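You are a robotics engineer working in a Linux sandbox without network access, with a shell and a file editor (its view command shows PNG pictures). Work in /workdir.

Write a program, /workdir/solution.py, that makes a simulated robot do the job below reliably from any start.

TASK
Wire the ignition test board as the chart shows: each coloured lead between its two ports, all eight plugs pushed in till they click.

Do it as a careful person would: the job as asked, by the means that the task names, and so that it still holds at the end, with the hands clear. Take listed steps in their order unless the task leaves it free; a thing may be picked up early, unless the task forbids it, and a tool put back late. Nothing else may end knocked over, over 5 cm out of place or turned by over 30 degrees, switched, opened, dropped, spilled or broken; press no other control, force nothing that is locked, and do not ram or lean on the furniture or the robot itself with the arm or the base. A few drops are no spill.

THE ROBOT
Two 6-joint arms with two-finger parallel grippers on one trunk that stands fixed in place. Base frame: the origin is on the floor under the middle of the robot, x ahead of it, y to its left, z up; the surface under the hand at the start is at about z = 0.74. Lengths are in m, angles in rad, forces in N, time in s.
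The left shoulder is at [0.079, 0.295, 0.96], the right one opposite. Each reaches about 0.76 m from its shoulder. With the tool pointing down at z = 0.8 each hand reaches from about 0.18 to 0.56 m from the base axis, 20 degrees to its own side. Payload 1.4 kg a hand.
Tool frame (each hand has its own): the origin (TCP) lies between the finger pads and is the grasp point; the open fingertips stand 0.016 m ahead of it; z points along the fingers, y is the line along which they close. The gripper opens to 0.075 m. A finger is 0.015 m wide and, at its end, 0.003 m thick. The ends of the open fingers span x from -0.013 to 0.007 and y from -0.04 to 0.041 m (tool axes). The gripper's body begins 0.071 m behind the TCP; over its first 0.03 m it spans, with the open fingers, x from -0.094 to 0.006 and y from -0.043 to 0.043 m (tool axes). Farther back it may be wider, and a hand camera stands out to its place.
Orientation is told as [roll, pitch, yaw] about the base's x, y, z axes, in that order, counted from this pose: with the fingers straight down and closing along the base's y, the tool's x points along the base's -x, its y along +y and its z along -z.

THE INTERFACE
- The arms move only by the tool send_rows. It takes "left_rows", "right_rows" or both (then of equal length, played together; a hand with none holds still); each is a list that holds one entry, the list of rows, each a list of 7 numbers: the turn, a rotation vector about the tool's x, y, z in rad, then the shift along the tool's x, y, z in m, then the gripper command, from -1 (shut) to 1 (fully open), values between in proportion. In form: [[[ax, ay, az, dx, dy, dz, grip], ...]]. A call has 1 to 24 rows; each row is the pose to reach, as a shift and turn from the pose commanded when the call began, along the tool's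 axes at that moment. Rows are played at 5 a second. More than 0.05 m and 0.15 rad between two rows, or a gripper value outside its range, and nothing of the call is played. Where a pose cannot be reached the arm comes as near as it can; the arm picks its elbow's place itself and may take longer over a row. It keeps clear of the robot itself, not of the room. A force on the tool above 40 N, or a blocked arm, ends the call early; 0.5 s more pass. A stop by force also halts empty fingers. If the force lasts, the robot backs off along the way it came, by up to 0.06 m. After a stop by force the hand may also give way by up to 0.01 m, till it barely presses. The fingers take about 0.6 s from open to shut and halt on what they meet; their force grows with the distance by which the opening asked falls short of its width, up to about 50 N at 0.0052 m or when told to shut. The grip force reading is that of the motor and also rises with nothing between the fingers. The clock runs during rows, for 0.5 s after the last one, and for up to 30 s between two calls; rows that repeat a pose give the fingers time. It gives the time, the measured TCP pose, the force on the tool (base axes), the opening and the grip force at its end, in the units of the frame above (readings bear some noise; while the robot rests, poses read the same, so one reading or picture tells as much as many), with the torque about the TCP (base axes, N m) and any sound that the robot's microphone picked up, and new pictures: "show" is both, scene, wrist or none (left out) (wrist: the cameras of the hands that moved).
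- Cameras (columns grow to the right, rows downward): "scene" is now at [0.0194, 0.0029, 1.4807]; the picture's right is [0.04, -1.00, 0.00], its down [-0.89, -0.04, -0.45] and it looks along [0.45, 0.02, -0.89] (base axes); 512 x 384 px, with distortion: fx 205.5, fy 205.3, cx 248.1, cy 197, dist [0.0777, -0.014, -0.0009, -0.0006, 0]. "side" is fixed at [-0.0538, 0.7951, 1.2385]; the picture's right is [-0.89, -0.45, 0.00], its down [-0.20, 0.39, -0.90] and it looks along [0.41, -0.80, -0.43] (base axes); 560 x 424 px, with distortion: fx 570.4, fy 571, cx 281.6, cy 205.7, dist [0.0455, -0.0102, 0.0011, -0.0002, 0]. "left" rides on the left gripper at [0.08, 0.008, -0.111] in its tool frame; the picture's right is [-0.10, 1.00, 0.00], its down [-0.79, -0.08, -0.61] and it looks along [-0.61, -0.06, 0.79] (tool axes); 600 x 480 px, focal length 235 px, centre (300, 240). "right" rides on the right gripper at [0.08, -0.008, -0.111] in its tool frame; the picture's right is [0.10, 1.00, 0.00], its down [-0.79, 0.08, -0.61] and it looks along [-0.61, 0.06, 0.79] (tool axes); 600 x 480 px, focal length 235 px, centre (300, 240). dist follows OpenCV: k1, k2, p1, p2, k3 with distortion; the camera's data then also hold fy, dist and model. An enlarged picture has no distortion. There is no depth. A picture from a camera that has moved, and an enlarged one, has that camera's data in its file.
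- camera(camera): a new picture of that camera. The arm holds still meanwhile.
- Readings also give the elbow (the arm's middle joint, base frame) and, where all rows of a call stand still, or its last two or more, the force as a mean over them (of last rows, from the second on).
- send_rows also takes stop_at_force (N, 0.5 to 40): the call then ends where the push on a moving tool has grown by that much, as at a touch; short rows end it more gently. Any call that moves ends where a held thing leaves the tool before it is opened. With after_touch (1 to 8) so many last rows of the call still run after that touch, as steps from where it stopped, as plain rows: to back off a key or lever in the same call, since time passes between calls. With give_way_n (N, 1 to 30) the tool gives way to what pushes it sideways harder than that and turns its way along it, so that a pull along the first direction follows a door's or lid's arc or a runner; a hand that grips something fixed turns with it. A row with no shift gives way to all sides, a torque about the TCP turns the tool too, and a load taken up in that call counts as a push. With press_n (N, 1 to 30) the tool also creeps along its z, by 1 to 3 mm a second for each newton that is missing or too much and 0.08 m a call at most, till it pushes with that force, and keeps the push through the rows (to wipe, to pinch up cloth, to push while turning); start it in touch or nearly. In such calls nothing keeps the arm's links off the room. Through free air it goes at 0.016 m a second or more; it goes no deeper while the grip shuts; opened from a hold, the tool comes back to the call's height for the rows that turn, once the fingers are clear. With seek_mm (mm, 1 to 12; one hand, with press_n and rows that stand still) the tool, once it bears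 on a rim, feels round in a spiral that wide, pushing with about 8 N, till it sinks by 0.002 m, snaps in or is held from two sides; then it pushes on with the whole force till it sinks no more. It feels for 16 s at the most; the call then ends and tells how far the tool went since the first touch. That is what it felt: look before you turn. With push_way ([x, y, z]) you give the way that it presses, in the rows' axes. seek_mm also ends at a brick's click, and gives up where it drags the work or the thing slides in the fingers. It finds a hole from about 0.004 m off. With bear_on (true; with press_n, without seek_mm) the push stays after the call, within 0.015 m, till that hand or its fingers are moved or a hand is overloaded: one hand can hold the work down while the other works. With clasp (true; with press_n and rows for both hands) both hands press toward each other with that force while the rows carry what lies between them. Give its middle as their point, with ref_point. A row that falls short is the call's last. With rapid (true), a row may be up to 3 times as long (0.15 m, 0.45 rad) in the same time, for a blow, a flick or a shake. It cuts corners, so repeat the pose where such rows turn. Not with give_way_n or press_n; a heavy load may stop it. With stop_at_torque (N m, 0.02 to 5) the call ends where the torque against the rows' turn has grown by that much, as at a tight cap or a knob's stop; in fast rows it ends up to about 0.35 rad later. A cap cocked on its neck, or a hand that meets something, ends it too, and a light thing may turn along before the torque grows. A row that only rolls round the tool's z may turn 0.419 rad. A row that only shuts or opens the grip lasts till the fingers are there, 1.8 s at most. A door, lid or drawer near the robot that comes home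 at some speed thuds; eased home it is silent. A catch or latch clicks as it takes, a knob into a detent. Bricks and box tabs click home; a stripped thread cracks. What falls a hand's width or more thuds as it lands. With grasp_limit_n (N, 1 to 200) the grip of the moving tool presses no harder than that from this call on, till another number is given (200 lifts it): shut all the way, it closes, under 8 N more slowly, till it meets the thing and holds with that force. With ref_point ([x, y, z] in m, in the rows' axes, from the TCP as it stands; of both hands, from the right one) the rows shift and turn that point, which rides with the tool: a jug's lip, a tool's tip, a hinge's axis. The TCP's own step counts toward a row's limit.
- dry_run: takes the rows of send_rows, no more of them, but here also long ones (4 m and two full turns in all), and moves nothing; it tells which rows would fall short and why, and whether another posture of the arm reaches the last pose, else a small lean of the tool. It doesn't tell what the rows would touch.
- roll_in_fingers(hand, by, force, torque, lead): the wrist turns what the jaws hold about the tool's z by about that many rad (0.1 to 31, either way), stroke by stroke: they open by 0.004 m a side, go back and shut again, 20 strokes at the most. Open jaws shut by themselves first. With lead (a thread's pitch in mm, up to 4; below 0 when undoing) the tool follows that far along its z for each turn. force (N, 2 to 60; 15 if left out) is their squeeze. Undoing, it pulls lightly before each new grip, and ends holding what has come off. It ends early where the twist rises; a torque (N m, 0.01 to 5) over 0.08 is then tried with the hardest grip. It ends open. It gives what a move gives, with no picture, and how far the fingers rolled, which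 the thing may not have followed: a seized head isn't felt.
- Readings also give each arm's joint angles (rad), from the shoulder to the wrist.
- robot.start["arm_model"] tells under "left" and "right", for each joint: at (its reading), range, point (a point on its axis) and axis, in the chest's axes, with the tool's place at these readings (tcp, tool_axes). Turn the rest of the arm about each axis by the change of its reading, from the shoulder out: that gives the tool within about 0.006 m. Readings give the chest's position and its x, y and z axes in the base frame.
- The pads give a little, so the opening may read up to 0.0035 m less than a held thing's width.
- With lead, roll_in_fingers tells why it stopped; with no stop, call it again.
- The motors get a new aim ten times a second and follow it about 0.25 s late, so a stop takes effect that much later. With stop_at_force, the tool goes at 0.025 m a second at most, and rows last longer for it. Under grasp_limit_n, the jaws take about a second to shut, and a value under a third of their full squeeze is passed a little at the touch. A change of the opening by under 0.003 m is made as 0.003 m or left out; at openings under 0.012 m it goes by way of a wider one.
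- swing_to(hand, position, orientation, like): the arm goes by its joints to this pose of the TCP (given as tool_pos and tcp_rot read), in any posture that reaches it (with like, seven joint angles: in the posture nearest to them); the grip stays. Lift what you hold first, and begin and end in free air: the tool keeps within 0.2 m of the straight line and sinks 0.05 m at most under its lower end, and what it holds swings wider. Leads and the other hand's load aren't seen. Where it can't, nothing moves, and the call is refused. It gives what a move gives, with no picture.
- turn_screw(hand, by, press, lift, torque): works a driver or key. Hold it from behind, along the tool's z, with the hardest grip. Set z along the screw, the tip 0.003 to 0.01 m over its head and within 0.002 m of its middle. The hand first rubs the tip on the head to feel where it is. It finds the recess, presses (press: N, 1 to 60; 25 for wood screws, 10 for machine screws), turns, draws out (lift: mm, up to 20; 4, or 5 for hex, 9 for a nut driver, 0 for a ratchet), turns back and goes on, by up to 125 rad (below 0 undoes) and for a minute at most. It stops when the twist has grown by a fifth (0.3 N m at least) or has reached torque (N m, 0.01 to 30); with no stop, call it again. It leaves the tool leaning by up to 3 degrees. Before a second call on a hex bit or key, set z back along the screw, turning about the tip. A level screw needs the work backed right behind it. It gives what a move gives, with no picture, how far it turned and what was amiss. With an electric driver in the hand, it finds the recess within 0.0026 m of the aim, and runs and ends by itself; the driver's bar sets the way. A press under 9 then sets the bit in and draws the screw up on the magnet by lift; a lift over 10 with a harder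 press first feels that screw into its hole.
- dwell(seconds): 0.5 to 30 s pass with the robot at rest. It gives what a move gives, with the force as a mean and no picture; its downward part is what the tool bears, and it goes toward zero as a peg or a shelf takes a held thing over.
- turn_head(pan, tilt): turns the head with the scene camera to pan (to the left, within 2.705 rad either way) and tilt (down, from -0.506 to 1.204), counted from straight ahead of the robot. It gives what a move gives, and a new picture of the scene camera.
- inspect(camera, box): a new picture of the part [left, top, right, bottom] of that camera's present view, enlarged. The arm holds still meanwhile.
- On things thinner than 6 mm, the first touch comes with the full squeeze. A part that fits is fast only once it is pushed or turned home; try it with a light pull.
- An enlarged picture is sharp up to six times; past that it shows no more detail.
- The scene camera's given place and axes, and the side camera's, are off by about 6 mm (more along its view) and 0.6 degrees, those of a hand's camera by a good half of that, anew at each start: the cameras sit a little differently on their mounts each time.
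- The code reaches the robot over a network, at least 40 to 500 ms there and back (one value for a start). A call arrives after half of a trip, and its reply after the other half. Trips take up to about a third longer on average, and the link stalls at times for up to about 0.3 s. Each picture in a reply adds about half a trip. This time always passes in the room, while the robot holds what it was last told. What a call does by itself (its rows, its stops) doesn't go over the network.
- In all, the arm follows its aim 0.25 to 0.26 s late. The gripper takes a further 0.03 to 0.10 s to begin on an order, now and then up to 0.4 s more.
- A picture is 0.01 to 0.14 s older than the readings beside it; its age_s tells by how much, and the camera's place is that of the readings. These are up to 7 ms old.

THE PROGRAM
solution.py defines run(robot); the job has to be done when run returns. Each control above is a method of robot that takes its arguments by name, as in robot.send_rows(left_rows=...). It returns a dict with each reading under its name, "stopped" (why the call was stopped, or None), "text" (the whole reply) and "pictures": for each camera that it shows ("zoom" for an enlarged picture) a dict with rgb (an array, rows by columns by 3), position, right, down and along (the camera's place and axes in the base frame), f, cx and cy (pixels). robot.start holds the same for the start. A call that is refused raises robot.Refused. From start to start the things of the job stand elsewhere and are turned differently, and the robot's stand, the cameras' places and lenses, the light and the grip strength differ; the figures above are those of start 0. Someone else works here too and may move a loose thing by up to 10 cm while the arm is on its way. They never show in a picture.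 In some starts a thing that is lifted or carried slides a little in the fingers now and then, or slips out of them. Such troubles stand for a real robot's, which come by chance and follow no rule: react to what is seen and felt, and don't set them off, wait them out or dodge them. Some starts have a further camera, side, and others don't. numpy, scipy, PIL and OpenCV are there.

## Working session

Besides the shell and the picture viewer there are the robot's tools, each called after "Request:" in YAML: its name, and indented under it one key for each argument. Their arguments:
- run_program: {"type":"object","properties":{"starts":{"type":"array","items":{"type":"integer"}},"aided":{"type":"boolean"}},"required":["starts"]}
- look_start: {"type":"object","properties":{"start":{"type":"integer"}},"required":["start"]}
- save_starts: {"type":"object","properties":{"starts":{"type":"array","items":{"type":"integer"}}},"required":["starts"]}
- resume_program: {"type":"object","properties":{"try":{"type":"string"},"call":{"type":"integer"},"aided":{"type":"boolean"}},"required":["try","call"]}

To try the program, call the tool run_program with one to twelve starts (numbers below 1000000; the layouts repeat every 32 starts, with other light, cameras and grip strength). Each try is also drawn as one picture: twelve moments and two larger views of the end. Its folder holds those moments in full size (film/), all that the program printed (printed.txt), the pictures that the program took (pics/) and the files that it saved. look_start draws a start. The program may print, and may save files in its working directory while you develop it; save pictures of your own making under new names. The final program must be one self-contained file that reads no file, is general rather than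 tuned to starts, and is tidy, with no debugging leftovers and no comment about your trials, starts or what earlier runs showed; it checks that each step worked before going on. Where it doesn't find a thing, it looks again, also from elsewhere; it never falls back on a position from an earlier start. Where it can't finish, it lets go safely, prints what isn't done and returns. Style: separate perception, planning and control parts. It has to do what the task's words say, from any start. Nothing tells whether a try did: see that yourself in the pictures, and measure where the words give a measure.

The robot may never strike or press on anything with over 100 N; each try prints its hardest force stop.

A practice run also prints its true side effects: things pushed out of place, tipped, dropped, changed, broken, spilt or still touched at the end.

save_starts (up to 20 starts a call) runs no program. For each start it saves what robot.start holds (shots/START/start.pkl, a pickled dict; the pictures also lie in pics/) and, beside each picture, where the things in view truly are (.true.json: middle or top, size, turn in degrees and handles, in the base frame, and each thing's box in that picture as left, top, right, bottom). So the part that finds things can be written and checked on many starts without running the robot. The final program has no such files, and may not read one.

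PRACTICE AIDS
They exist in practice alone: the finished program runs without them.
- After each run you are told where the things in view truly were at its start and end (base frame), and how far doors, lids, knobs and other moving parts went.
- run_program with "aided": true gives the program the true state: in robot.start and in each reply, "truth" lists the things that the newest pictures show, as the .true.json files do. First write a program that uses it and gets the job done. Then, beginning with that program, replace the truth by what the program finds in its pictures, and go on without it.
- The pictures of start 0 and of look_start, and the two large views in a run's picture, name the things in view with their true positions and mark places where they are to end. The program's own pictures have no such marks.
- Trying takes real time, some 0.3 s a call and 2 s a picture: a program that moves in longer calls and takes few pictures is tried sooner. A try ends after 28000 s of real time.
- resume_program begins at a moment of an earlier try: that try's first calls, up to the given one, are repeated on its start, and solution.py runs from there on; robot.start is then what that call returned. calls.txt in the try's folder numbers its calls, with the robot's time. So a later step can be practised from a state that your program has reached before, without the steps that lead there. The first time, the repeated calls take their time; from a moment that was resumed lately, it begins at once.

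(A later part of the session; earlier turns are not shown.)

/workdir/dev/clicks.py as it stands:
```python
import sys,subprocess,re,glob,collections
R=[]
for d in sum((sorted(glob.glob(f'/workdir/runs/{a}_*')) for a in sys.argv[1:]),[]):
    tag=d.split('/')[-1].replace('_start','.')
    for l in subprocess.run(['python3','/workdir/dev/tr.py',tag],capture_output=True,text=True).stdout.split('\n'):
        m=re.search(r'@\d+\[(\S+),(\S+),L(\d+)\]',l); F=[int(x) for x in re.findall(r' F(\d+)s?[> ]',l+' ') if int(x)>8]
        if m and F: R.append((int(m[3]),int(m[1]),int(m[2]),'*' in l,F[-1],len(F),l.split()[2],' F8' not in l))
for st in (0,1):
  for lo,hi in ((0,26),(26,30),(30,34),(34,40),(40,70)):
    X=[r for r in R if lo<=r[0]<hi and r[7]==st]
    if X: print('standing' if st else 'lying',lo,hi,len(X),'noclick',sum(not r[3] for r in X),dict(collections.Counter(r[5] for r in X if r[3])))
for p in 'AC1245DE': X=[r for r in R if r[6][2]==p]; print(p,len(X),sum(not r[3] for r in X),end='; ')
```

Request:
run_program:
  starts: [9,8,23,4,1,18,21,29,11,16,27,30]
  aided: true

```text
start 9: the program ran to its end; ended at 501 s after 404 calls; force stops 0; side effects: none; picture: runs/041_start9/film.png
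truly, at the start (base frame, m): red lead middle [0.336, 0.005, 0.742]; red bullet plug middle [0.326, 0.204, 0.746], turned 11.0 degrees; red bullet plug middle [0.345, -0.194, 0.746], turned -178.0 degrees; white lead middle [0.384, 0.009, 0.744]; white bullet plug middle [0.383, 0.166, 0.746], turned 171.0 degrees; white bullet plug middle [0.423, -0.143, 0.746], turned 27.0 degrees; yellow lead middle [0.398, -0.081, 0.742]; yellow bullet plug middle [0.421, 0.116, 0.746], turned 7.0 degrees; yellow bullet plug middle [0.386, -0.279, 0.746], turned 5.0 degrees; green lead middle [0.452, -0.043, 0.742]; green bullet plug middle [0.456, 0.116, 0.746], turned 0.0 degrees; green bullet plug middle [0.449, -0.202, 0.746], turned 13.0 degrees; thrust washer middle [0.382, 0.3, 0.748], turned 90.0 degrees; case dowel middle [0.44, 0.3, 0.754], turned 90.0 degrees; thrust washer middle [0.382, 0.35, 0.748], turned 90.0 degrees; case dowel middle [0.44, 0.35, 0.754], turned 90.0 degrees
truly, at the end (base frame, m): red lead middle [0.547, 0.089, 0.884]; red bullet plug middle [0.533, 0.188, 0.786], turned -180.0 degrees; red bullet plug middle [0.533, 0.003, 0.786], turned -81.0 degrees; white lead middle [0.542, 0.068, 0.872]; white bullet plug middle [0.533, 0.112, 0.786], turned -157.0 degrees; white bullet plug middle [0.533, 0.041, 0.786], turned -105.0 degrees; yellow lead middle [0.55, -0.157, 0.883]; yellow bullet plug middle [0.533, -0.073, 0.786], turned -101.0 degrees; yellow bullet plug middle [0.533, -0.257, 0.786], turned 8.0 degrees; green lead middle [0.546, -0.135, 0.873]; green bullet plug middle [0.533, -0.111, 0.786], turned -105.0 degrees; green bullet plug middle [0.533, -0.18, 0.786], turned 20.0 degrees; shift drum middle [0.5, 0.345, 0.791],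 turned 90.0 degrees; thrust washer middle [0.382, 0.35, 0.748], turned 90.0 degrees; purple marked gear middle [0.37, 0.56, 0.748], turned 90.0 degrees; case dowel middle [0.44, 0.35, 0.754], turned 90.0 degrees
seated 8 calls 405 setbacks 0 rests 2

start 8: the program ran to its end; ended at 510 s after 439 calls; force stops 0; side effects: none; picture: runs/041_start8/film.png
truly, at the start (base frame, m): red lead middle [0.238, 0.089, 0.743]; red bullet plug middle [0.272, 0.285, 0.746], turned 169.0 degrees; red bullet plug middle [0.226, -0.108, 0.746], turned 5.0 degrees; white lead middle [0.242, 0.067, 0.746]; white bullet plug middle [0.22, 0.223, 0.746], turned -167.0 degrees; white bullet plug middle [0.24, -0.091, 0.746], turned -3.0 degrees; yellow lead middle [0.283, 0.042, 0.742]; yellow bullet plug middle [0.291, 0.241, 0.746], turned 172.0 degrees; yellow bullet plug middle [0.274, -0.156, 0.746], turned 172.0 degrees; green lead middle [0.334, 0.022, 0.742]; green bullet plug middle [0.338, 0.181, 0.746], turned 0.0 degrees; green bullet plug middle [0.331, -0.137, 0.746], turned 10.0 degrees; countershaft middle [0.45, 0.395, 0.795], turned 90.0 degrees; case dowel middle [0.34, 0.4, 0.754], turned 90.0 degrees; thrust washer middle [0.282, 0.4, 0.748], turned 90.0 degrees; shift drum middle [0.4, 0.445, 0.791], turned 90.0 degrees
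truly, at the end (base frame, m): red lead middle [0.451, 0.188, 0.883]; red bullet plug middle [0.433, 0.288, 0.786], turned 179.0 degrees; red bullet plug middle [0.433, 0.103, 0.786], turned -68.0 degrees; white lead middle [0.442, 0.167, 0.872]; white bullet plug middle [0.433, 0.212, 0.786], turned -55.0 degrees; white bullet plug middle [0.433, 0.141, 0.786], turned -144.0 degrees; yellow lead middle [0.451, -0.055, 0.884]; yellow bullet plug middle [0.433, 0.027, 0.786], turned 154.0 degrees; yellow bullet plug middle [0.433, -0.157, 0.786], turned 76.0 degrees; green lead middle [0.446, -0.043, 0.874]; green bullet plug middle [0.433, -0.011, 0.786], turned -156.0 degrees; green bullet plug middle [0.433, -0.08, 0.786], turned 11.0 degrees; shift drum middle [0.4, 0.445, 0.791], turned 90.0 degrees; blue work t-shirt middle [0.419, -0.357, 0.783], its own corners (two of the hem, then the upper outer ends) [[0.535, -0.391, 0.742], [0.465, -0.249, 0.742], [0.414, -0.279, 0.749], [0.443, -0.399, 0.741]], the middle of its top edge [0.351, -0.253, 0.745], 12% lying open; countershaft middle [0.45, 0.395, 0.795], turned 90.0 degrees; main shaft middle [0.5, 0.445, 0.803], turned 90.0 degrees
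seated 8 calls 440 setbacks 1 rests 1

start 23: the program ran to its end; ended at 670 s after 416 calls; force stops 0; side effects: none; picture: runs/041_start23/film.png
truly, at the start (base frame, m): red lead middle [0.339, 0.101, 0.742]; red bullet plug middle [0.333, 0.3, 0.746], turned 11.0 degrees; red bullet plug middle [0.345, -0.098, 0.746], turned -179.0 degrees; white lead middle [0.377, 0.153, 0.743]; white bullet plug middle [0.357, 0.31, 0.746], turned -174.0 degrees; white bullet plug middle [0.406, -0.003, 0.746], turned 13.0 degrees; yellow lead middle [0.404, 0.188, 0.744]; yellow bullet plug middle [0.43, 0.384, 0.746], turned -178.0 degrees; yellow bullet plug middle [0.363, -0.007, 0.746], turned -5.0 degrees; green lead middle [0.451, 0.075, 0.742]; green bullet plug middle [0.454, 0.234, 0.746], turned 0.0 degrees; green bullet plug middle [0.449, -0.084, 0.746], turned 11.0 degrees; blue work t-shirt middle [0.518, -0.307, 0.783], its own corners (two of the hem, then the upper outer ends) [[0.635, -0.341, 0.742], [0.565, -0.2, 0.742], [0.514, -0.229, 0.749], [0.543, -0.349, 0.741]], the middle of its top edge [0.451, -0.203, 0.745], 12% lying open; thrust washer middle [0.382, 0.45, 0.748], turned 90.0 degrees; case dowel middle [0.44, 0.45, 0.754], turned 90.0 degrees; thrust washer middle [0.382, 0.5, 0.748], turned 90.0 degrees
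truly, at the end (base frame, m): red lead middle [0.548, 0.24, 0.885]; red bullet plug middle [0.533, 0.338, 0.786], turned 174.0 degrees; red bullet plug middle [0.533, 0.153, 0.786], turned -68.0 degrees; white lead middle [0.545, 0.218, 0.872]; white bullet plug middle [0.533, 0.262, 0.786], turned -157.0 degrees; white bullet plug middle [0.533, 0.191, 0.786], turned -67.0 degrees; yellow lead middle [0.509, 0.013, 0.83]; yellow bullet plug middle [0.533, -0.107, 0.786], turned -92.0 degrees; yellow bullet plug middle [0.533, 0.077, 0.786], turned -33.0 degrees; green lead middle [0.543, 0.014, 0.874]; green bullet plug middle [0.533, 0.039, 0.786], turned -129.0 degrees; green bullet plug middle [0.533, -0.03, 0.786], turned 34.0 degrees; shift drum middle [0.5, 0.495, 0.791], turned 90.0 degrees; thrust washer middle [0.382, 0.45, 0.748], turned 90.0 degrees; thrust washer middle [0.382, 0.5, 0.748], turned 90.0 degrees; case dowel middle [0.44, 0.45, 0.754], turned 90.0 degrees
seated 8 calls 417 setbacks 1 rests 5

start 4: the program ran to its end; ended at 497 s after 356 calls; force stops 0; side effects: none; picture: runs/041_start4/film.png
truly, at the start (base frame, m): red lead middle [0.332, -0.077, 0.742]; red bullet plug middle [0.335, 0.122, 0.746], turned 8.0 degrees; red bullet plug middle [0.329, -0.276, 0.746], turned 178.0 degrees; white lead middle [0.389, 0.016, 0.742]; white bullet plug middle [0.371, 0.174, 0.746], turned -175.0 degrees; white bullet plug middle [0.405, -0.142, 0.746], turned 180.0 degrees; yellow lead middle [0.424, -0.015, 0.742]; yellow bullet plug middle [0.445, 0.183, 0.746], turned 169.0 degrees; yellow bullet plug middle [0.401, -0.213, 0.746], turned 170.0 degrees; green lead middle [0.447, -0.048, 0.742];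 green bullet plug middle [0.452, 0.111, 0.746], turned 0.0 degrees; green bullet plug middle [0.442, -0.207, 0.746], turned 13.0 degrees; thrust washer middle [0.382, 0.3, 0.748], turned 90.0 degrees; case dowel middle [0.44, 0.3, 0.754], turned 90.0 degrees; thrust washer middle [0.382, 0.35, 0.748], turned 90.0 degrees; countershaft middle [0.55, 0.295, 0.795], turned 90.0 degrees
truly, at the end (base frame, m): red lead middle [0.549, 0.089, 0.884]; red bullet plug middle [0.533, 0.188, 0.786], turned -178.0 degrees; red bullet plug middle [0.533, 0.003, 0.786], turned -78.0 degrees; white lead middle [0.543, 0.065, 0.872]; white bullet plug middle [0.533, 0.112, 0.786], turned 176.0 degrees; white bullet plug middle [0.533, 0.041, 0.786], turned -76.0 degrees; yellow lead middle [0.548, -0.157, 0.883]; yellow bullet plug middle [0.533, -0.073, 0.786], turned -97.0 degrees; yellow bullet plug middle [0.533, -0.257, 0.786], turned 6.0 degrees; green lead middle [0.543, -0.136, 0.873]; green bullet plug middle [0.533, -0.111, 0.786], turned -94.0 degrees; green bullet plug middle [0.533, -0.18, 0.786], turned -4.0 degrees; blue work t-shirt middle [0.518, -0.457, 0.783], its own corners (two of the hem, then the upper outer ends) [[0.635, -0.491, 0.742], [0.565, -0.35, 0.742], [0.514, -0.379, 0.749], [0.543, -0.499, 0.741]], the middle of its top edge [0.451, -0.353, 0.745], 12% lying open; purple marked gear middle [0.37, 0.56, 0.748], turned 90.0 degrees; thrust washer middle [0.382, 0.35, 0.748], turned 90.0 degrees; shift drum middle [0.5, 0.345, 0.791], turned 90.0 degrees
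seated 8 calls 357 setbacks 0 rests 2

start 1: the program ran to its end; ended at 502 s after 371 calls; force stops 0; side effects: none; picture: runs/041_start1/film.png
truly, at the start (base frame, m): red lead middle [0.332, 0.042, 0.742]; red bullet plug middle [0.334, 0.241, 0.746], turned 8.0 degrees; red bullet plug middle [0.33, -0.157, 0.746], turned 179.0 degrees; white lead middle [0.383, -0.002, 0.742]; white bullet plug middle [0.374, 0.157, 0.746], turned -178.0 degrees; white bullet plug middle [0.393, -0.161, 0.746], turned 11.0 degrees; yellow lead middle [0.411, -0.03, 0.742]; yellow bullet plug middle [0.407, 0.169, 0.746], turned 179.0 degrees; yellow bullet plug middle [0.416, -0.229, 0.746], turned 162.0 degrees; green lead middle [0.457, 0.07, 0.742]; green bullet plug middle [0.461, 0.229, 0.746], turned 0.0 degrees; green bullet plug middle [0.453, -0.089, 0.746], turned 10.0 degrees; thrust washer middle [0.382, 0.35, 0.748], turned 90.0 degrees; case dowel middle [0.44, 0.35, 0.754], turned 90.0 degrees; thrust washer middle [0.382, 0.4, 0.748], turned 90.0 degrees; case dowel middle [0.44, 0.4, 0.754], turned 90.0 degrees
truly, at the end (base frame, m): red lead middle [0.546, 0.14, 0.885]; red bullet plug middle [0.533, 0.238, 0.786], turned 176.0 degrees; red bullet plug middle [0.533, 0.053, 0.786], turned -75.0 degrees; white lead middle [0.543, 0.116, 0.872]; white bullet plug middle [0.533, 0.162, 0.786], turned 178.0 degrees; white bullet plug middle [0.533, 0.091, 0.786], turned -80.0 degrees; yellow lead middle [0.549, -0.106, 0.882]; yellow bullet plug middle [0.533, -0.023, 0.786], turned -100.0 degrees; yellow bullet plug middle [0.533, -0.207, 0.786], turned 4.0 degrees; green lead middle [0.542, -0.095, 0.875]; green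 bullet plug middle [0.533, -0.061, 0.786], turned 174.0 degrees; green bullet plug middle [0.533, -0.13, 0.786], turned 19.0 degrees; shift drum middle [0.5, 0.395, 0.791], turned 90.0 degrees; blue work t-shirt middle [0.519, -0.407, 0.783], its own corners (two of the hem, then the upper outer ends) [[0.635, -0.441, 0.742], [0.565, -0.299, 0.742], [0.514, -0.329, 0.749], [0.543, -0.449, 0.741]], the middle of its top edge [0.451, -0.303, 0.745], 12% lying open; thrust washer middle [0.382, 0.4, 0.748], turned 90.0 degrees; case dowel middle [0.44, 0.4, 0.754], turned 90.0 degrees
seated 8 calls 372 setbacks 0 rests 1

start 18: the program ran to its end; ended at 484 s after 427 calls; force stops 0; side effects: none; picture: runs/041_start18/film.png
truly, at the start (base frame, m): red lead middle [0.304, 0.024, 0.742]; red bullet plug middle [0.304, 0.223, 0.746], turned 8.0 degrees; red bullet plug middle [0.303, -0.175, 0.746], turned 179.0 degrees; white lead middle [0.34, 0.01, 0.742]; white bullet plug middle [0.341, 0.169, 0.746], turned 178.0 degrees; white bullet plug middle [0.34, -0.149, 0.746], turned 7.0 degrees; yellow lead middle [0.371, 0.054, 0.742]; yellow bullet plug middle [0.373, 0.253, 0.746], turned 177.0 degrees; yellow bullet plug middle [0.369, -0.145, 0.746], turned 160.0 degrees; green lead middle [0.414, -0.035, 0.742]; green bullet plug middle [0.411, 0.124, 0.746], turned 3.0 degrees; green bullet plug middle [0.418, -0.194, 0.746], turned 13.0 degrees; thrust washer middle [0.332, 0.35, 0.748], turned 90.0 degrees; case dowel middle [0.39, 0.35, 0.754], turned 90.0 degrees; countershaft middle [0.5, 0.345, 0.795], turned 90.0 degrees; thrust washer middle [0.332, 0.4, 0.748], turned 90.0 degrees
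truly, at the end (base frame, m): red lead middle [0.488, 0.144, 0.886]; red bullet plug middle [0.483, 0.238, 0.786], turned 177.0 degrees; red bullet plug middle [0.483, 0.053, 0.786], turned -69.0 degrees; white lead middle [0.489, 0.12, 0.874]; white bullet plug middle [0.483, 0.162, 0.786], turned -177.0 degrees; white bullet plug middle [0.483, 0.091, 0.786], turned -37.0 degrees; yellow lead middle [0.519, -0.116, 0.876]; yellow bullet plug middle [0.483, -0.023, 0.786], turned -178.0 degrees; yellow bullet plug middle [0.483, -0.207, 0.786], turned 0.0 degrees; green lead middle [0.494, -0.092, 0.874]; green bullet plug middle [0.483, -0.061, 0.786], turned 173.0 degrees; green bullet plug middle [0.483, -0.13, 0.786], turned -2.0 degrees; shift drum middle [0.45, 0.395, 0.791], turned 90.0 degrees; blue work t-shirt middle [0.469, -0.407, 0.783], its own corners (two of the hem, then the upper outer ends) [[0.585, -0.441, 0.742], [0.515, -0.299, 0.742], [0.464, -0.329, 0.749], [0.493, -0.449, 0.741]], the middle of its top edge [0.401, -0.303, 0.745], 12% lying open; case dowel middle [0.39, 0.4, 0.754], turned 90.0 degrees; thrust washer middle [0.332, 0.4, 0.748], turned 90.0 degrees
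seated 8 calls 428 setbacks 0 rests 2

start 21: the program ran to its end; ended at 653 s after 485 calls; force stops 0; side effects: none; picture: runs/041_start21/film.png
truly, at the start (base frame, m): red lead middle [0.256, 0.038, 0.742]; red bullet plug middle [0.251, 0.237, 0.746], turned 10.0 degrees; red bullet plug middle [0.26, -0.161, 0.746], turned -180.0 degrees; white lead middle [0.285, 0.115, 0.742]; white bullet plug middle [0.292, 0.273, 0.746], turned 176.0 degrees; white bullet plug middle [0.278, -0.044, 0.746], turned 5.0 degrees; yellow lead middle [0.323, 0.043, 0.742]; yellow bullet plug middle [0.328, 0.242, 0.746], turned 176.0 degrees; yellow bullet plug middle [0.318, -0.156, 0.746], turned 159.0 degrees; green lead middle [0.361, 0.071, 0.742]; green bullet plug middle [0.362, 0.23, 0.746], turned 1.0 degrees; green bullet plug middle [0.36, -0.088, 0.746], turned 11.0 degrees; countershaft middle [0.45, 0.395, 0.795], turned 90.0 degrees; case dowel middle [0.34, 0.4, 0.754], turned 90.0 degrees; thrust washer middle [0.282, 0.4, 0.748], turned 90.0 degrees; shift drum middle [0.4, 0.445, 0.791], turned 90.0 degrees
truly, at the end (base frame, m): red lead middle [0.456, 0.19, 0.882]; red bullet plug middle [0.433, 0.288, 0.786], turned 166.0 degrees; red bullet plug middle [0.433, 0.103, 0.786], turned -11.0 degrees; white lead middle [0.442, 0.165, 0.874]; white bullet plug middle [0.433, 0.212, 0.786], turned 121.0 degrees; white bullet plug middle [0.433, 0.141, 0.786], turned 43.0 degrees; yellow lead middle [0.46, -0.056, 0.876]; yellow bullet plug middle [0.433, 0.027, 0.786], turned -91.0 degrees; yellow bullet plug middle [0.433, -0.157, 0.786], turned 1.0 degrees; green lead middle [0.45, -0.032, 0.87]; green bullet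 plug middle [0.433, -0.011, 0.786], turned -94.0 degrees; green bullet plug middle [0.433, -0.08, 0.786], turned 24.0 degrees; shift drum middle [0.4, 0.445, 0.791], turned 90.0 degrees; countershaft middle [0.45, 0.395, 0.795], turned 90.0 degrees; blue work t-shirt middle [0.418, -0.357, 0.783], its own corners (two of the hem, then the upper outer ends) [[0.535, -0.391, 0.742], [0.465, -0.25, 0.742], [0.414, -0.279, 0.749], [0.443, -0.399, 0.741]], the middle of its top edge [0.351, -0.253, 0.745], 12% lying open; main shaft middle [0.5, 0.445, 0.803], turned 90.0 degrees
seated 8 calls 486 setbacks 1 rests 4

start 29: the program ran to its end; ended at 557 s after 393 calls; force stops 0; side effects: none; picture: runs/041_start29/film.png
truly, at the start (base frame, m): red lead middle [0.347, 0.073, 0.742]; red bullet plug middle [0.345, 0.272, 0.746], turned 9.0 degrees; red bullet plug middle [0.348, -0.126, 0.746], turned 180.0 degrees; white lead middle [0.386, 0.055, 0.742]; white bullet plug middle [0.387, 0.214, 0.746], turned 178.0 degrees; white bullet plug middle [0.385, -0.104, 0.746], turned 7.0 degrees; yellow lead middle [0.427, 0.041, 0.742]; yellow bullet plug middle [0.429, 0.24, 0.746], turned 177.0 degrees; yellow bullet plug middle [0.425, -0.158, 0.746], turned 160.0 degrees; green lead middle [0.464, 0.02, 0.742]; green bullet plug middle [0.463, 0.18, 0.746], turned 2.0 degrees; green bullet plug middle [0.466, -0.138, 0.746], turned 12.0 degrees; blue work t-shirt middle [0.518, -0.357, 0.783], its own corners (two of the hem, then the upper outer ends) [[0.635, -0.391, 0.742], [0.565, -0.25, 0.742], [0.514, -0.279, 0.749], [0.543, -0.399, 0.741]], the middle of its top edge [0.451, -0.253, 0.745], 12% lying open; thrust washer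 middle [0.382, 0.4, 0.748], turned 90.0 degrees; case dowel middle [0.44, 0.4, 0.754], turned 90.0 degrees; thrust washer middle [0.382, 0.45, 0.748], turned 90.0 degrees
truly, at the end (base frame, m): red lead middle [0.546, 0.195, 0.886]; red bullet plug middle [0.533, 0.288, 0.786], turned 173.0 degrees; red bullet plug middle [0.533, 0.103, 0.786], turned -19.0 degrees; white lead middle [0.541, 0.169, 0.874]; white bullet plug middle [0.533, 0.212, 0.786], turned 174.0 degrees; white bullet plug middle [0.533, 0.141, 0.786], turned -20.0 degrees; yellow lead middle [0.551, -0.056, 0.882]; yellow bullet plug middle [0.533, 0.027, 0.786], turned -100.0 degrees; yellow bullet plug middle [0.533, -0.157, 0.786], turned 4.0 degrees; green lead middle [0.542, -0.036, 0.874]; green bullet plug middle [0.533, -0.011, 0.786], turned -105.0 degrees; green bullet plug middle [0.533, -0.08, 0.786], turned 11.0 degrees; shift drum middle [0.5, 0.445, 0.791], turned 90.0 degrees; thrust washer middle [0.382, 0.45, 0.748], turned 90.0 degrees; thrust washer middle [0.382, 0.4, 0.748], turned 90.0 degrees; case dowel middle [0.44, 0.4, 0.754], turned 90.0 degrees
seated 8 calls 394 setbacks 0 rests 3

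start 11: the program ran to its end; ended at 512 s after 357 calls; force stops 0; side effects: none; picture: runs/041_start11/film.png
truly, at the start (base frame, m): red lead middle [0.285, 0.042, 0.742]; red bullet plug middle [0.296, 0.241, 0.746], turned 5.0 degrees; red bullet plug middle [0.274, -0.157, 0.746], turned 176.0 degrees; white lead middle [0.343, 0.102, 0.742]; white bullet plug middle [0.343, 0.261, 0.746], turned 178.0 degrees; white bullet plug middle [0.344, -0.057, 0.746], turned 9.0 degrees; yellow lead middle [0.384, 0.021, 0.742]; yellow bullet plug middle [0.375, 0.217, 0.746], turned 175.0 degrees; yellow bullet plug middle [0.427, -0.172, 0.746], turned -171.0 degrees; green lead middle [0.396, 0.018, 0.746]; green bullet plug middle [0.416, 0.176, 0.746], turned 176.0 degrees; green bullet plug middle [0.351, -0.134, 0.746], turned -18.0 degrees; thrust washer middle [0.332, 0.4, 0.748], turned 90.0 degrees; case dowel middle [0.39, 0.4, 0.754], turned 90.0 degrees; countershaft middle [0.5, 0.395, 0.795], turned 90.0 degrees; shift drum middle [0.45, 0.445, 0.791], turned 90.0 degrees
truly, at the end (base frame, m): red lead middle [0.49, 0.188, 0.885]; red bullet plug middle [0.483, 0.288, 0.786], turned 175.0 degrees; red bullet plug middle [0.483, 0.103, 0.786], turned -121.0 degrees; white lead middle [0.491, 0.168, 0.874]; white bullet plug middle [0.483, 0.212, 0.786], turned 179.0 degrees; white bullet plug middle [0.483, 0.141, 0.786], turned -38.0 degrees; yellow lead middle [0.489, -0.063, 0.886]; yellow bullet plug middle [0.483, 0.027, 0.786], turned -145.0 degrees; yellow bullet plug middle [0.483, -0.157, 0.786], turned -8.0 degrees; green lead middle [0.49, -0.007, 0.836]; green bullet plug middle [0.428, 0.055,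 0.753], turned -112.0 degrees; green bullet plug middle [0.483, -0.08, 0.786], turned -55.0 degrees; shift drum middle [0.45, 0.445, 0.791], turned 90.0 degrees; case dowel middle [0.39, 0.45, 0.754], turned 90.0 degrees; thrust washer middle [0.332, 0.45, 0.748], turned 90.0 degrees; case dowel middle [0.39, 0.4, 0.754], turned 90.0 degrees
seated 7 calls 358 setbacks 7 rests 1

start 16: the program ran to its end; ended at 563 s after 440 calls; force stops 0; side effects: none; picture: runs/041_start16/film.png
truly, at the start (base frame, m): red lead middle [0.306, 0.036, 0.742]; red bullet plug middle [0.297, 0.235, 0.746], turned 11.0 degrees; red bullet plug middle [0.315, -0.163, 0.746], turned -178.0 degrees; white lead middle [0.336, 0.093, 0.742]; white bullet plug middle [0.336, 0.252, 0.746], turned 178.0 degrees; white bullet plug middle [0.336, -0.066, 0.746], turned 7.0 degrees; yellow lead middle [0.374, 0.092, 0.742]; yellow bullet plug middle [0.375, 0.291, 0.746], turned 177.0 degrees; yellow bullet plug middle [0.373, -0.107, 0.746], turned 161.0 degrees; green lead middle [0.407, 0.031, 0.742]; green bullet plug middle [0.405, 0.19, 0.746], turned 2.0 degrees; green bullet plug middle [0.41, -0.128, 0.746], turned 12.0 degrees; countershaft middle [0.5, 0.395, 0.795], turned 90.0 degrees; case dowel middle [0.39, 0.4, 0.754], turned 90.0 degrees; shift drum middle [0.45, 0.445, 0.791], turned 90.0 degrees; thrust washer middle [0.332, 0.4, 0.748], turned 90.0 degrees
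truly, at the end (base frame, m): red lead middle [0.49, 0.187, 0.885]; red bullet plug middle [0.483, 0.288, 0.786], turned -178.0 degrees; red bullet plug middle [0.483, 0.103, 0.786], turned -126.0 degrees; white lead middle [0.491, 0.164, 0.872]; white bullet plug middle [0.483, 0.212, 0.786], turned 171.0 degrees; white bullet plug middle [0.483, 0.141, 0.786], turned -82.0 degrees; yellow lead middle [0.495, -0.058, 0.883]; yellow bullet plug middle [0.483, 0.027, 0.786], turned -45.0 degrees; yellow bullet plug middle [0.483, -0.157, 0.786], turned -22.0 degrees; green lead middle [0.493, -0.035, 0.874]; green bullet plug middle [0.483, -0.011, 0.786], turned -105.0 degrees; green bullet plug middle [0.483, -0.08, 0.786], turned 21.0 degrees; shift drum middle [0.45, 0.445, 0.791], turned 90.0 degrees; case dowel middle [0.39, 0.45, 0.754], turned 90.0 degrees; thrust washer middle [0.332, 0.45, 0.748], turned 90.0 degrees; case dowel middle [0.39, 0.4, 0.754], turned 90.0 degrees
seated 8 calls 441 setbacks 0 rests 5

start 27: the program ran to its end; ended at 625 s after 451 calls; force stops 0; side effects: none; picture: runs/041_start27/film.png
truly, at the start (base frame, m): red lead middle [0.34, 0.007, 0.742]; red bullet plug middle [0.334, 0.206, 0.746], turned 10.0 degrees; red bullet plug middle [0.346, -0.192, 0.746], turned -179.0 degrees; white lead middle [0.382, 0.004, 0.742]; white bullet plug middle [0.38, 0.162, 0.746], turned 179.0 degrees; white bullet plug middle [0.384, -0.156, 0.746], turned 8.0 degrees; yellow lead middle [0.444, 0.062, 0.742]; yellow bullet plug middle [0.462, 0.26, 0.746], turned 173.0 degrees; yellow bullet plug middle [0.427, -0.137, 0.746], turned 155.0 degrees; green lead middle [0.457, -0.045, 0.742]; green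 bullet plug middle [0.461, 0.114, 0.746], turned 0.0 degrees; green bullet plug middle [0.454, -0.204, 0.746], turned 11.0 degrees; purple marked gear middle [0.37, 0.61, 0.748], turned 90.0 degrees; thrust washer middle [0.382, 0.4, 0.748], turned 90.0 degrees; case dowel middle [0.44, 0.4, 0.754], turned 90.0 degrees; shift drum middle [0.5, 0.395, 0.791], turned 90.0 degrees
truly, at the end (base frame, m): red lead middle [0.547, 0.139, 0.885]; red bullet plug middle [0.533, 0.238, 0.786], turned 176.0 degrees; red bullet plug middle [0.533, 0.053, 0.786], turned -83.0 degrees; white lead middle [0.542, 0.117, 0.873]; white bullet plug middle [0.533, 0.162, 0.786], turned 174.0 degrees; white bullet plug middle [0.533, 0.091, 0.786], turned -30.0 degrees; yellow lead middle [0.553, -0.105, 0.881]; yellow bullet plug middle [0.533, -0.023, 0.786], turned -102.0 degrees; yellow bullet plug middle [0.533, -0.207, 0.786], turned 19.0 degrees; green lead middle [0.546, -0.086, 0.873]; green bullet plug middle [0.533, -0.061, 0.786], turned -106.0 degrees; green bullet plug middle [0.533, -0.13, 0.786], turned 18.0 degrees; shift drum middle [0.5, 0.395, 0.791], turned 90.0 degrees; thrust washer middle [0.382, 0.4, 0.748], turned 90.0 degrees; case dowel middle [0.44, 0.4, 0.754], turned 90.0 degrees; thrust washer middle [0.382, 0.35, 0.748], turned 90.0 degrees
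seated 8 calls 452 setbacks 0 rests 3

start 30: the program ran to its end; ended at 480 s after 402 calls; force stops 0; side effects: none; picture: runs/041_start30/film.png
truly, at the start (base frame, m): red lead middle [0.35, 0.12, 0.742]; red bullet plug middle [0.364, 0.318, 0.746], turned 4.0 degrees; red bullet plug middle [0.336, -0.079, 0.746], turned 175.0 degrees; white lead middle [0.44, 0.177, 0.742]; white bullet plug middle [0.441, 0.336, 0.746], turned 178.0 degrees; white bullet plug middle [0.441, 0.018, 0.746], turned 6.0 degrees; yellow lead middle [0.415, 0.06, 0.742]; yellow bullet plug middle [0.42, 0.259, 0.746], turned 176.0 degrees; yellow bullet plug middle [0.411, -0.139, 0.746], turned 158.0 degrees; green lead middle [0.462, 0.056, 0.742]; green bullet plug middle [0.464, 0.215, 0.746], turned 0.0 degrees; green bullet plug middle [0.46, -0.103, 0.746], turned 11.0 degrees; thrust washer middle [0.382, 0.4, 0.748], turned 90.0 degrees; blue work t-shirt middle [0.519, -0.357, 0.783], its own corners (two of the hem, then the upper outer ends) [[0.635, -0.391, 0.742], [0.565, -0.249, 0.742], [0.514, -0.279, 0.749], [0.543, -0.399, 0.741]], the middle of its top edge [0.451, -0.253, 0.745], 12% lying open; case dowel middle [0.44, 0.4, 0.754], turned 90.0 degrees; thrust washer middle [0.382, 0.45, 0.748], turned 90.0 degrees
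truly, at the end (base frame, m): red lead middle [0.544, 0.189, 0.885]; red bullet plug middle [0.533, 0.288, 0.786], turned 175.0 degrees; red bullet plug middle [0.533, 0.103, 0.786], turned -69.0 degrees; white lead middle [0.541, 0.171, 0.874]; white bullet plug middle [0.533, 0.212, 0.786], turned 178.0 degrees; white bullet plug middle [0.533, 0.141, 0.786], turned -22.0 degrees; yellow lead middle [0.549, -0.055, 0.882]; yellow bullet plug middle [0.533, 0.027, 0.786], turned -85.0 degrees; yellow bullet plug middle [0.533, -0.157, 0.786], turned -1.0 degrees; green lead middle [0.543, 0.07, 0.828]; green bullet plug middle [0.472, 0.157, 0.752], turned 163.0 degrees; green bullet plug middle [0.533, -0.011, 0.786], turned 11.0 degrees; shift drum middle [0.5, 0.445, 0.791], turned 90.0 degrees; thrust washer middle [0.382, 0.45, 0.748], turned 90.0 degrees; case dowel middle [0.44, 0.45, 0.754], turned 90.0 degrees; thrust washer middle [0.382, 0.4, 0.748], turned 90.0 degrees
seated 7 calls 403 setbacks 7 rests 2
```

```bash
cd /workdir; python3 dev/tr.py 041.11 | cut -c1-230; python3 dev/tr.py 041.30 | cut -c1-230; tail -12 runs/041_start11/trace.txt | cut -c1-150; tail -12 runs/041_start30/trace.txt | cut -c1-150
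```

```text
11 12 lwC (-139,190)h89 33/-0:h91d-0 @24[11,6,L34] F8>6 * F22>15t3
11 47 lw1 (-100,10)h-178 33/0:h-178d15!(-1,2,-1,L20) 25/-0:h-174d20 @69[14,9,L30] F8>4 * F22>14
11 91 rgD (-131,-194)h-111 31/-0:h-107d-0 @103[11,5,L30] F8>5t4 F22>11t4 [11,2,L29] * F26>15t4
11 128 lrA (-187,170)h87 33/0:h87d0 @143[11,6,L33] F8>5 * F22>14
11 168 lr2 (-131,-3)h-153 15/6:h-153d2 @182[12,3,L15] REST(-183,-28)
11 190 lr2 (-182,-27)h-131 25/-0:h-131d-3 @204[12,3,L26] F8>7 * F22>14
11 228 ryE (-57,-228)h-71 33/0:h-73d-1!(-0,-0,7,L33) 28/-0:h-73d-1!(-1,-1,8,L29) 15/0:h-73d-3!(-2,1,11,L16) SB:round_the_yellow_plug
11 269 ryE (-60,-226)h-73 33/0:h-73d-1 @284[12,6,L31] F8>4x3 * F22>14
11 307 ly4 (-92,39)h141 28/-20:h137d12 @322[11,6,L25] F8>4 * F22>14 SB:was_seen_within_reach SB:was_seen_within_reach SB:was_seen_within_reach SB:was_seen_within_reach SB:was_seen_within_reach SB:was_seen_within_reach P:Not_done:_
30 10 lwC (-92,266)h90 33/0:h90d-0 @22[11,4,L34] F8>6t4 * F22>14t5x3
30 49 lw1 (-64,-7)h-167 25/6:h-166d28 @70[16,9,L23] F8>8 * F22>14
30 96 rgD (-72,-163)h-91 25/12:h-91d2 @110[12,3,L31] F8>0t4 SB:badly_in_the_hand REST(-160,-136) F0>1t57x170
30 142 lg5 (-164,-148)h-117 33/0:h-112d3 @154[10,7,L33] F8>2 F8>1 F8>8 * F22>15t3
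30 212 lrA (-169,248)h85 33/-0:h86d1 @225[11,6,L33] F8>5 * F22>15
30 248 lr2 (-160,-12)h-143 28/0:h-142d2 @260[11,6,L26] F8>3 * F22>14
30 284 ryE (-120,-199)h-92 31/-0:h-91d-1 @299[12,6,L31] F8>5 F22>11 [12,4,L29] * F26>14
30 336 ly4 (-104,44)h131 5/0:h132d-1 @348[12,6,L6] REST(-156,49)
30 356 ry4 (-151,50)h123 33/-0:h126d0 @370[12,7,L33] F8>5 * F22>15 SB:was_seen_within_reach SB:was_seen_within_reach SB:was_seen_within_reach SB:was_seen_within_reach SB:was_seen_within_reach SB:was_seen_within_reach P:Not_done:_g
339  held out11.1 deep5.9 y-0.1 lean25.7 yaw-0.3 sh0.75 w10.6 truth-err[0.5 0.1 -0.2] dip89
341 TXT ['heard: snap']
341  press 22 slant0.0
342  loc tip[0.5 -0.1 -14.4] tilt[-0.6 -0.1]
343  grip 0.021 0.0206
347 SETBACK no loose plug was seen within reach
349 SETBACK no loose plug was seen within reach
351 SETBACK no loose plug was seen within reach
353 SETBACK no loose plug was seen within reach
355 SETBACK no loose plug was seen within reach
357 SETBACK no loose plug was seen within reach
357 PRINT Not done: green plug in port 5
384  held out12.2 deep4.4 y0.2 lean32.0 yaw0.7 sh0.71 w10.1 truth-err[1.5 0.8 -1.1] dip90
386 TXT ['heard: snap']
386  press 22 slant0.0
387  loc tip[0.4 -0.1 -14.8] tilt[-1.7 -1.2]
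388  grip 0.021 0.0211
392 SETBACK no loose plug was seen within reach
394 SETBACK no loose plug was seen within reach
396 SETBACK no loose plug was seen within reach
398 SETBACK no loose plug was seen within reach
400 SETBACK no loose plug was seen within reach
402 SETBACK no loose plug was seen within reach
402 PRINT Not done: green plug in port D
```

```bash
cd /workdir; python3 dev/tr.py 041 | grep -v "^11 \|^30 " | cut -c1-260; python3 dev/clicks.py 041; for s in runs/041_*; do python3 dev/tr.py $(basename $s | sed 's/_start/./') | grep "REST" | cut -c1-110; done
```

```text
1 256 rgD (-80,-99)h-92 25/12:h-91d3 @280[12,4,L28] F8>-1 F8>0 F8>5 * F22>15
18 207 ry4 (-82,40)h130 25/-30:h127d11 @226[12,2,L26] F8>2 F8>-0 F8>4 * F22>14
21 10 lwC (-141,203)h87 33/-0:h87d-0 @25[11,6,L33] no24 no24 no24 no24 31:slip
21 132 ryE (-114,-216)h-91 33/-0:h-92d-0 @144[11,6,L33] no24 no24 no24 no24 no24 F8>4 F22>10 [11,5,L31] no26 180:body F26s>9 [11,5,L31] no28 no28 * F24s>13
21 212 ry4 (-120,62)h120 25/-6:h122d1 @228[11,4,L23] F8>1 F8>0 F8>5 * F22>14
23 347 lyE (-177,211)h134 noloc 25/-12:h136d1 @359[12,3,L26] noloc noloc noloc SB:not_recognise_the_board REST(-179,211) F0>7t57x503
27 81 rgD (-78,-214)h-87 25/6:h-91d-1 @95[10,4,L26] F8>2 F8>1 F8>2 F8>6 * F22>14
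27 219 lrA (-198,185)h89 31/-0:h92d0 @231[12,6,L34] F8>2 F8>0 F8>5 F22>11 [12,2,L33] * F26>15
29 116 lr2 (-113,-16)h-143 33/30:h-150d9 @133[13,0,L26] F8>1 F8>1 F8>7 * F22>14
8 170 ryE (-157,-216)h-94 33/-0:h-95d-1 @184[13,6,L34] no24 no24 no24 no24 no24 no18 192:slip
8 197 lrA (-164,212)h74 31/6:h75d1 @214[12,4,L34] no24 no24 no24 no24 no24 no18 no18 no18 F8>1x7 F8>7 * F22>14t4x3
8 257 lr2 (-162,-12)h-144 25/-0:h-143d-2 @269[13,3,L21] F8>0x4 F8>4 * F22>14
9 144 rg5 (-130,38)h139 33/0:h141d20 @158[10,7,L29] F8>0 F8>-1 F8>8 * F22>14
9 204 ryE (-146,-239)h-86 33/-0:h-87d-1 @216[10,6,L33] F8>0 F8>1 F8>4 * F22>14
lying 0 26 10 noclick 0 {1: 10}
lying 26 30 25 noclick 0 {1: 24, 2: 1}
lying 30 34 44 noclick 0 {1: 38, 2: 5, 3: 1}
lying 34 40 15 noclick 0 {1: 14, 2: 1}
A 12 0; C 12 0; 1 12 0; 2 12 0; 4 12 0; 5 11 0; D 11 0; E 12 0; 1 196 ry4 (-102,38)h133 5/-6:h133d1 @212[11,5,L5] REST(-158,49)
11 168 lr2 (-131,-3)h-153 15/6:h-153d2 @182[12,3,L15] REST(-183,-28)
16 55 lw1 (-116,16)h178 33/0:h-175d8!(-1,-0,-1,L22) 15/-0:h-176d16 @81[13,7,L20] REST(-156,-27)
16 89 rw1 (-150,-23)h-143 25/-12:h-142d17 @101[11,8,L18] REST(-135,-41)
16 179 lg5 (-78,11)h174 15/0:h169d20 @193[13,7,L17] REST(-118,57)
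16 268 lr2 (-102,-7)h-134 31/30:h-149d10!(6,4,-1,L14) 15/-0:h-148d10 @299[10,6,L17] REST(-182,-30)
16 382 ly4 (-88,51)h125 5/-0:h126d4 @394[10,8,L5] REST(-129,64)
18 282 rgD (-64,-205)h-91 5/0:h-89d-1 @294[13,5,L6] REST(-161,-184)
18 358 rg5 (-60,3)h144 15/-12:h143d27 @379[14,6,L17] REST(-138,43)
21 70 rg5 (-63,50)h145 15/-30:h142d21 @86[11,8,L19] REST(-138,43)
21 192 ly4 (-70,55)h115 5/-6:h116d6 @204[12,7,L5] REST(-128,64)
21 319 lw1 (-106,-32)h-160 15/30:h-160d17 @331[13,6,L16] REST(-116,-55)
21 417 lr2 (-107,-30)h-141 15/6:h-140d8 @437[11,7,L13] REST(-155,-46)
23 119 lg5 (-95,18)h168 5/-12:h166d19 @131[11,8,L5] REST(-138,47)
23 285 lyE (-106,206)h136 -8/-0:h136d0 @299[11,4,L-9] REST(-156,235)
23 307 lyE (-153,221)h128 noloc 5/0:h130d1 @319[11,6,L11] REST(-182,215)
23 327 lyE (-177,213)h133 noloc 5/-0:h134d1 @339[11,6,L12] REST(-182,215)
23 347 lyE (-177,211)h134 noloc 25/-12:h136d1 @359[12,3,L26] noloc noloc noloc SB:not_recognise_the_board REST
27 161 rg5 (-65,15)h175 5/-6:h171d27 @173[9,9,L6] REST(-156,30)
27 287 lr2 (-97,-23)h-139 5/0:h-137d13 @307[11,6,L13] REST(-186,-28)
27 393 ly4 (-129,31)h141 5/-0:h142d0 @405[12,5,L6] REST(-154,50)
29 224 ly4 (-94,45)h132 5/-0:h130d6 @236[10,7,L6] REST(-156,50)
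29 282 rgD (-66,-198)h-89 5/0:h-90d-1 @294[11,5,L7] REST(-164,-178)
29 340 rg5 (-78,28)h156 15/-30:h152d23 @352[13,9,L20] REST(-173,12)
30 96 rgD (-72,-163)h-91 25/12:h-91d2 @110[12,3,L31] F8>0t4 SB:badly_in_the_hand REST(-160,-136) F0>1t57x170
30 336 ly4 (-104,44)h131 5/0:h132d-1 @348[12,6,L6] REST(-156,49)
4 43 rg5 (-82,10)h167 5/-0:h165d19 @57[10,8,L5] REST(-138,44)
4 217 ry4 (-87,43)h135 15/-6:h133d7 @235[9,7,L14] REST(-183,28)
8 373 ly4 (-101,69)h122 5/0:h124d-2 @385[14,6,L7] REST(-129,63)
9 124 rg5 (-68,4)h176 15/0:h176d24 @136[10,8,L13] REST(-137,44)
9 264 ry4 (-100,35)h144 15/-6:h142d5 @276[10,7,L15] REST(-154,46)
```

```bash
cd /workdir; ls; wc -l src/*.py; cat src/a_head.py; cat dev/build.sh
```

```text
dev
pics
runs
shots
solution.py
src
start0
  152 src/a_head.py
  391 src/b_board.py
  288 src/c_plug.py
  319 src/d_plan.py
  239 src/e_arm.py
  529 src/f_job.py
 1918 total
"""Wire the ignition test board as its chart shows.

The head camera reads the chart and finds the board and the leads.  One plug at a time
is then taken under the eye of a hand camera, stood upright over its port, steered into
the hole by the board's printing and pushed straight down till it clicks.
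"""
import copy
from collections import namedtuple

import cv2
import numpy as np
from scipy.optimize import least_squares
from scipy.spatial.transform import Rotation

MM = 0.001
UP = np.array([0.0, 0.0, 1.0])
TABLE_Z = 0.74

# The board's own frame: origin in the mouth of port 3, x to its back, y to its left.
PORT_Y = {"A": 0.2234, "B": 0.1853, "C": 0.1472, "1": 0.076, "2": 0.038, "3": 0.0,
          "4": -0.038, "5": -0.076, "D": -0.145, "E": -0.222}
PORT_HEIGHT, PLATE_HEIGHT = 0.040, 0.014
PLATE_FRONT, PLATE_BACK, PLATE_SIDE, BLOCK_FRONT = -0.040, 0.178, 0.27, -0.017
LETTER_X, LABEL_X = 0.021, -0.0275

# A plug's pin, body and cable boot as (distance ahead of the body's face, radius).
PIN_LENGTH, BODY_LENGTH, BODY_RADIUS = 0.014, 0.0237, 0.006
PLUG_PARTS = [np.array(part) * MM for part in (
    [(0, 1.75), (12, 1.75), (13.4, 1.15), (14, 0.4)],
    [(-26.8, 3.7), (-25.8, 5.1), (-23.7, 6), (-0.8, 6), (0, 5.3)],
    [(-34, 2.9), (-26.8, 3.7)])]
DETENT_DEPTH, SHORTEST_LEAD = 0.010, 0.29
COLOURS = ("red", "white", "yellow", "green")

# The hand, in its tool frame.  A finger's end runs from its toe, on the camera's side, to
# its heel.  The hand holds a plug aslant, with the pin leaning to the side of the camera,
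# which so looks squarely at the plug.
TOE, HEEL = np.array([0.005, 0.0, 0.016]), np.array([-0.009, 0.0, 0.018])
GRIP_POINT = np.array([-0.0017, 0.0, 0.0158])
GRIP_BEHIND_FACE, FACE_BEYOND_TOE, AXIS_WITHIN_HEEL = 0.017, 0.0113, 0.0059
USUAL_LEAN, LEAST_LEAN = np.radians([33, 20])
FULL_OPENING, ROOMY_OPENING, NARROW_OPENING = 0.075, 0.026, 0.021
PLATFORM_FRONT, PLATFORM_TOP = 0.172, 0.905
MOST_ROWS = 24
JOINT_STIFFNESS = np.array([80.0, 80.0, 80.0, 10.0, 10.0, 10.0])


class Setback(Exception):
    """A step did not work out; the job may try it again."""


# ======================================================================================
# Geometry
# ======================================================================================

def unit(v):
    v = np.asarray(v, float)
    return v / np.maximum(np.linalg.norm(v, axis=-1, keepdims=True), 1e-12)


def turn(rotation_vector):
    return cv2.Rodrigues(np.array(rotation_vector, float))[0]


def turn_vector(rotation):
    return Rotation.from_matrix(rotation).as_rotvec()


def pose(rotation, position):
    result = np.eye(4)
    result[:3, :3], result[:3, 3] = rotation, position
    return result


def inverse(frame):
    return pose(frame[:3, :3].T, -frame[:3, :3].T @ frame[:3, 3])


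def apply(frame, points):
    return np.asarray(points, float) @ frame[:3, :3].T + frame[:3, 3]


def shifted(frame, shift):
    return pose(frame[:3, :3], frame[:3, 3] + shift)


def angle_between(first, second):
    return np.linalg.norm(turn_vector(first[:3, :3].T @ second[:3, :3]))


def twist(change, pivot):
    """The motion that turns by change[:3] about the pivot and shifts by change[3:]."""
    rotation = turn(change[:3])
    return pose(rotation, pivot + change[3:6] - rotation @ pivot)


def across(axis):
    """Two unit vectors square to the axis and to each other."""
    first = unit(np.cross(axis, np.eye(3)[np.argmin(np.abs(axis))]))
    return first, np.cross(axis, first)


def grid(xs, ys, z=0.0):
    x, y = np.meshgrid(xs, ys, indexing="ij")
    return np.stack([x, y, np.full_like(x, z)], -1)


def ramp(value, low, high):
    return np.clip((value - low) / (high - low), 0, 1)


class Plug(namedtuple("Plug", "face axis")):
    """Where a plug's body ends and its pin begins, and the way the pin points."""

    def at(self, ahead):
        return self.face + ahead * self.axis

    @property
    def tip(self):
        return self.at(PIN_LENGTH)

    @property
    def middle(self):
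        return self.at(-BODY_LENGTH / 2)

    @property
    def grip(self):
        return self.at(-GRIP_BEHIND_FACE)

    @property
    def lean(self):
        """Of a plug in the tool frame: how far its pin leans from the tool's x to its z."""
        return np.arctan2(self.axis[2], self.axis[0])

    @property
    def camera_side(self):
        """Of a plug in the tool frame: the way square to it on which the camera stands."""
        return unit(np.cross([0, 1, 0], self.axis))

    def moved(self, frame):
        return Plug(apply(frame, self.face), self.axis @ frame[:3, :3].T)


def hold_at(lean):
    """A plug in the tool frame, held as far out as it must and as deep as the table allows."""
    axis, side = np.array([[np.cos(lean), 0, np.sin(lean)], [np.sin(lean), 0, -np.cos(lean)]])
    return Plug(axis * (TOE @ axis + FACE_BEYOND_TOE) + side * (min(HEEL @ side, TOE @ side) + AXIS_WITHIN_HEEL), axis)


USUAL_HOLD = hold_at(USUAL_LEAN)


#!/bin/bash
# build.sh final | build.sh dev [RESUME] [LIMIT]
cd /workdir
if [ "$1" = final ]; then cat src/*.py > solution.py; else
(cat src/*.py; echo; echo "RESUME=${2:-None}; LIMIT=${3:-10**9}"; cat dev/harness.py) > solution.py; fi
python3 -c "import ast;ast.parse(open('/workdir/solution.py').read())"
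```

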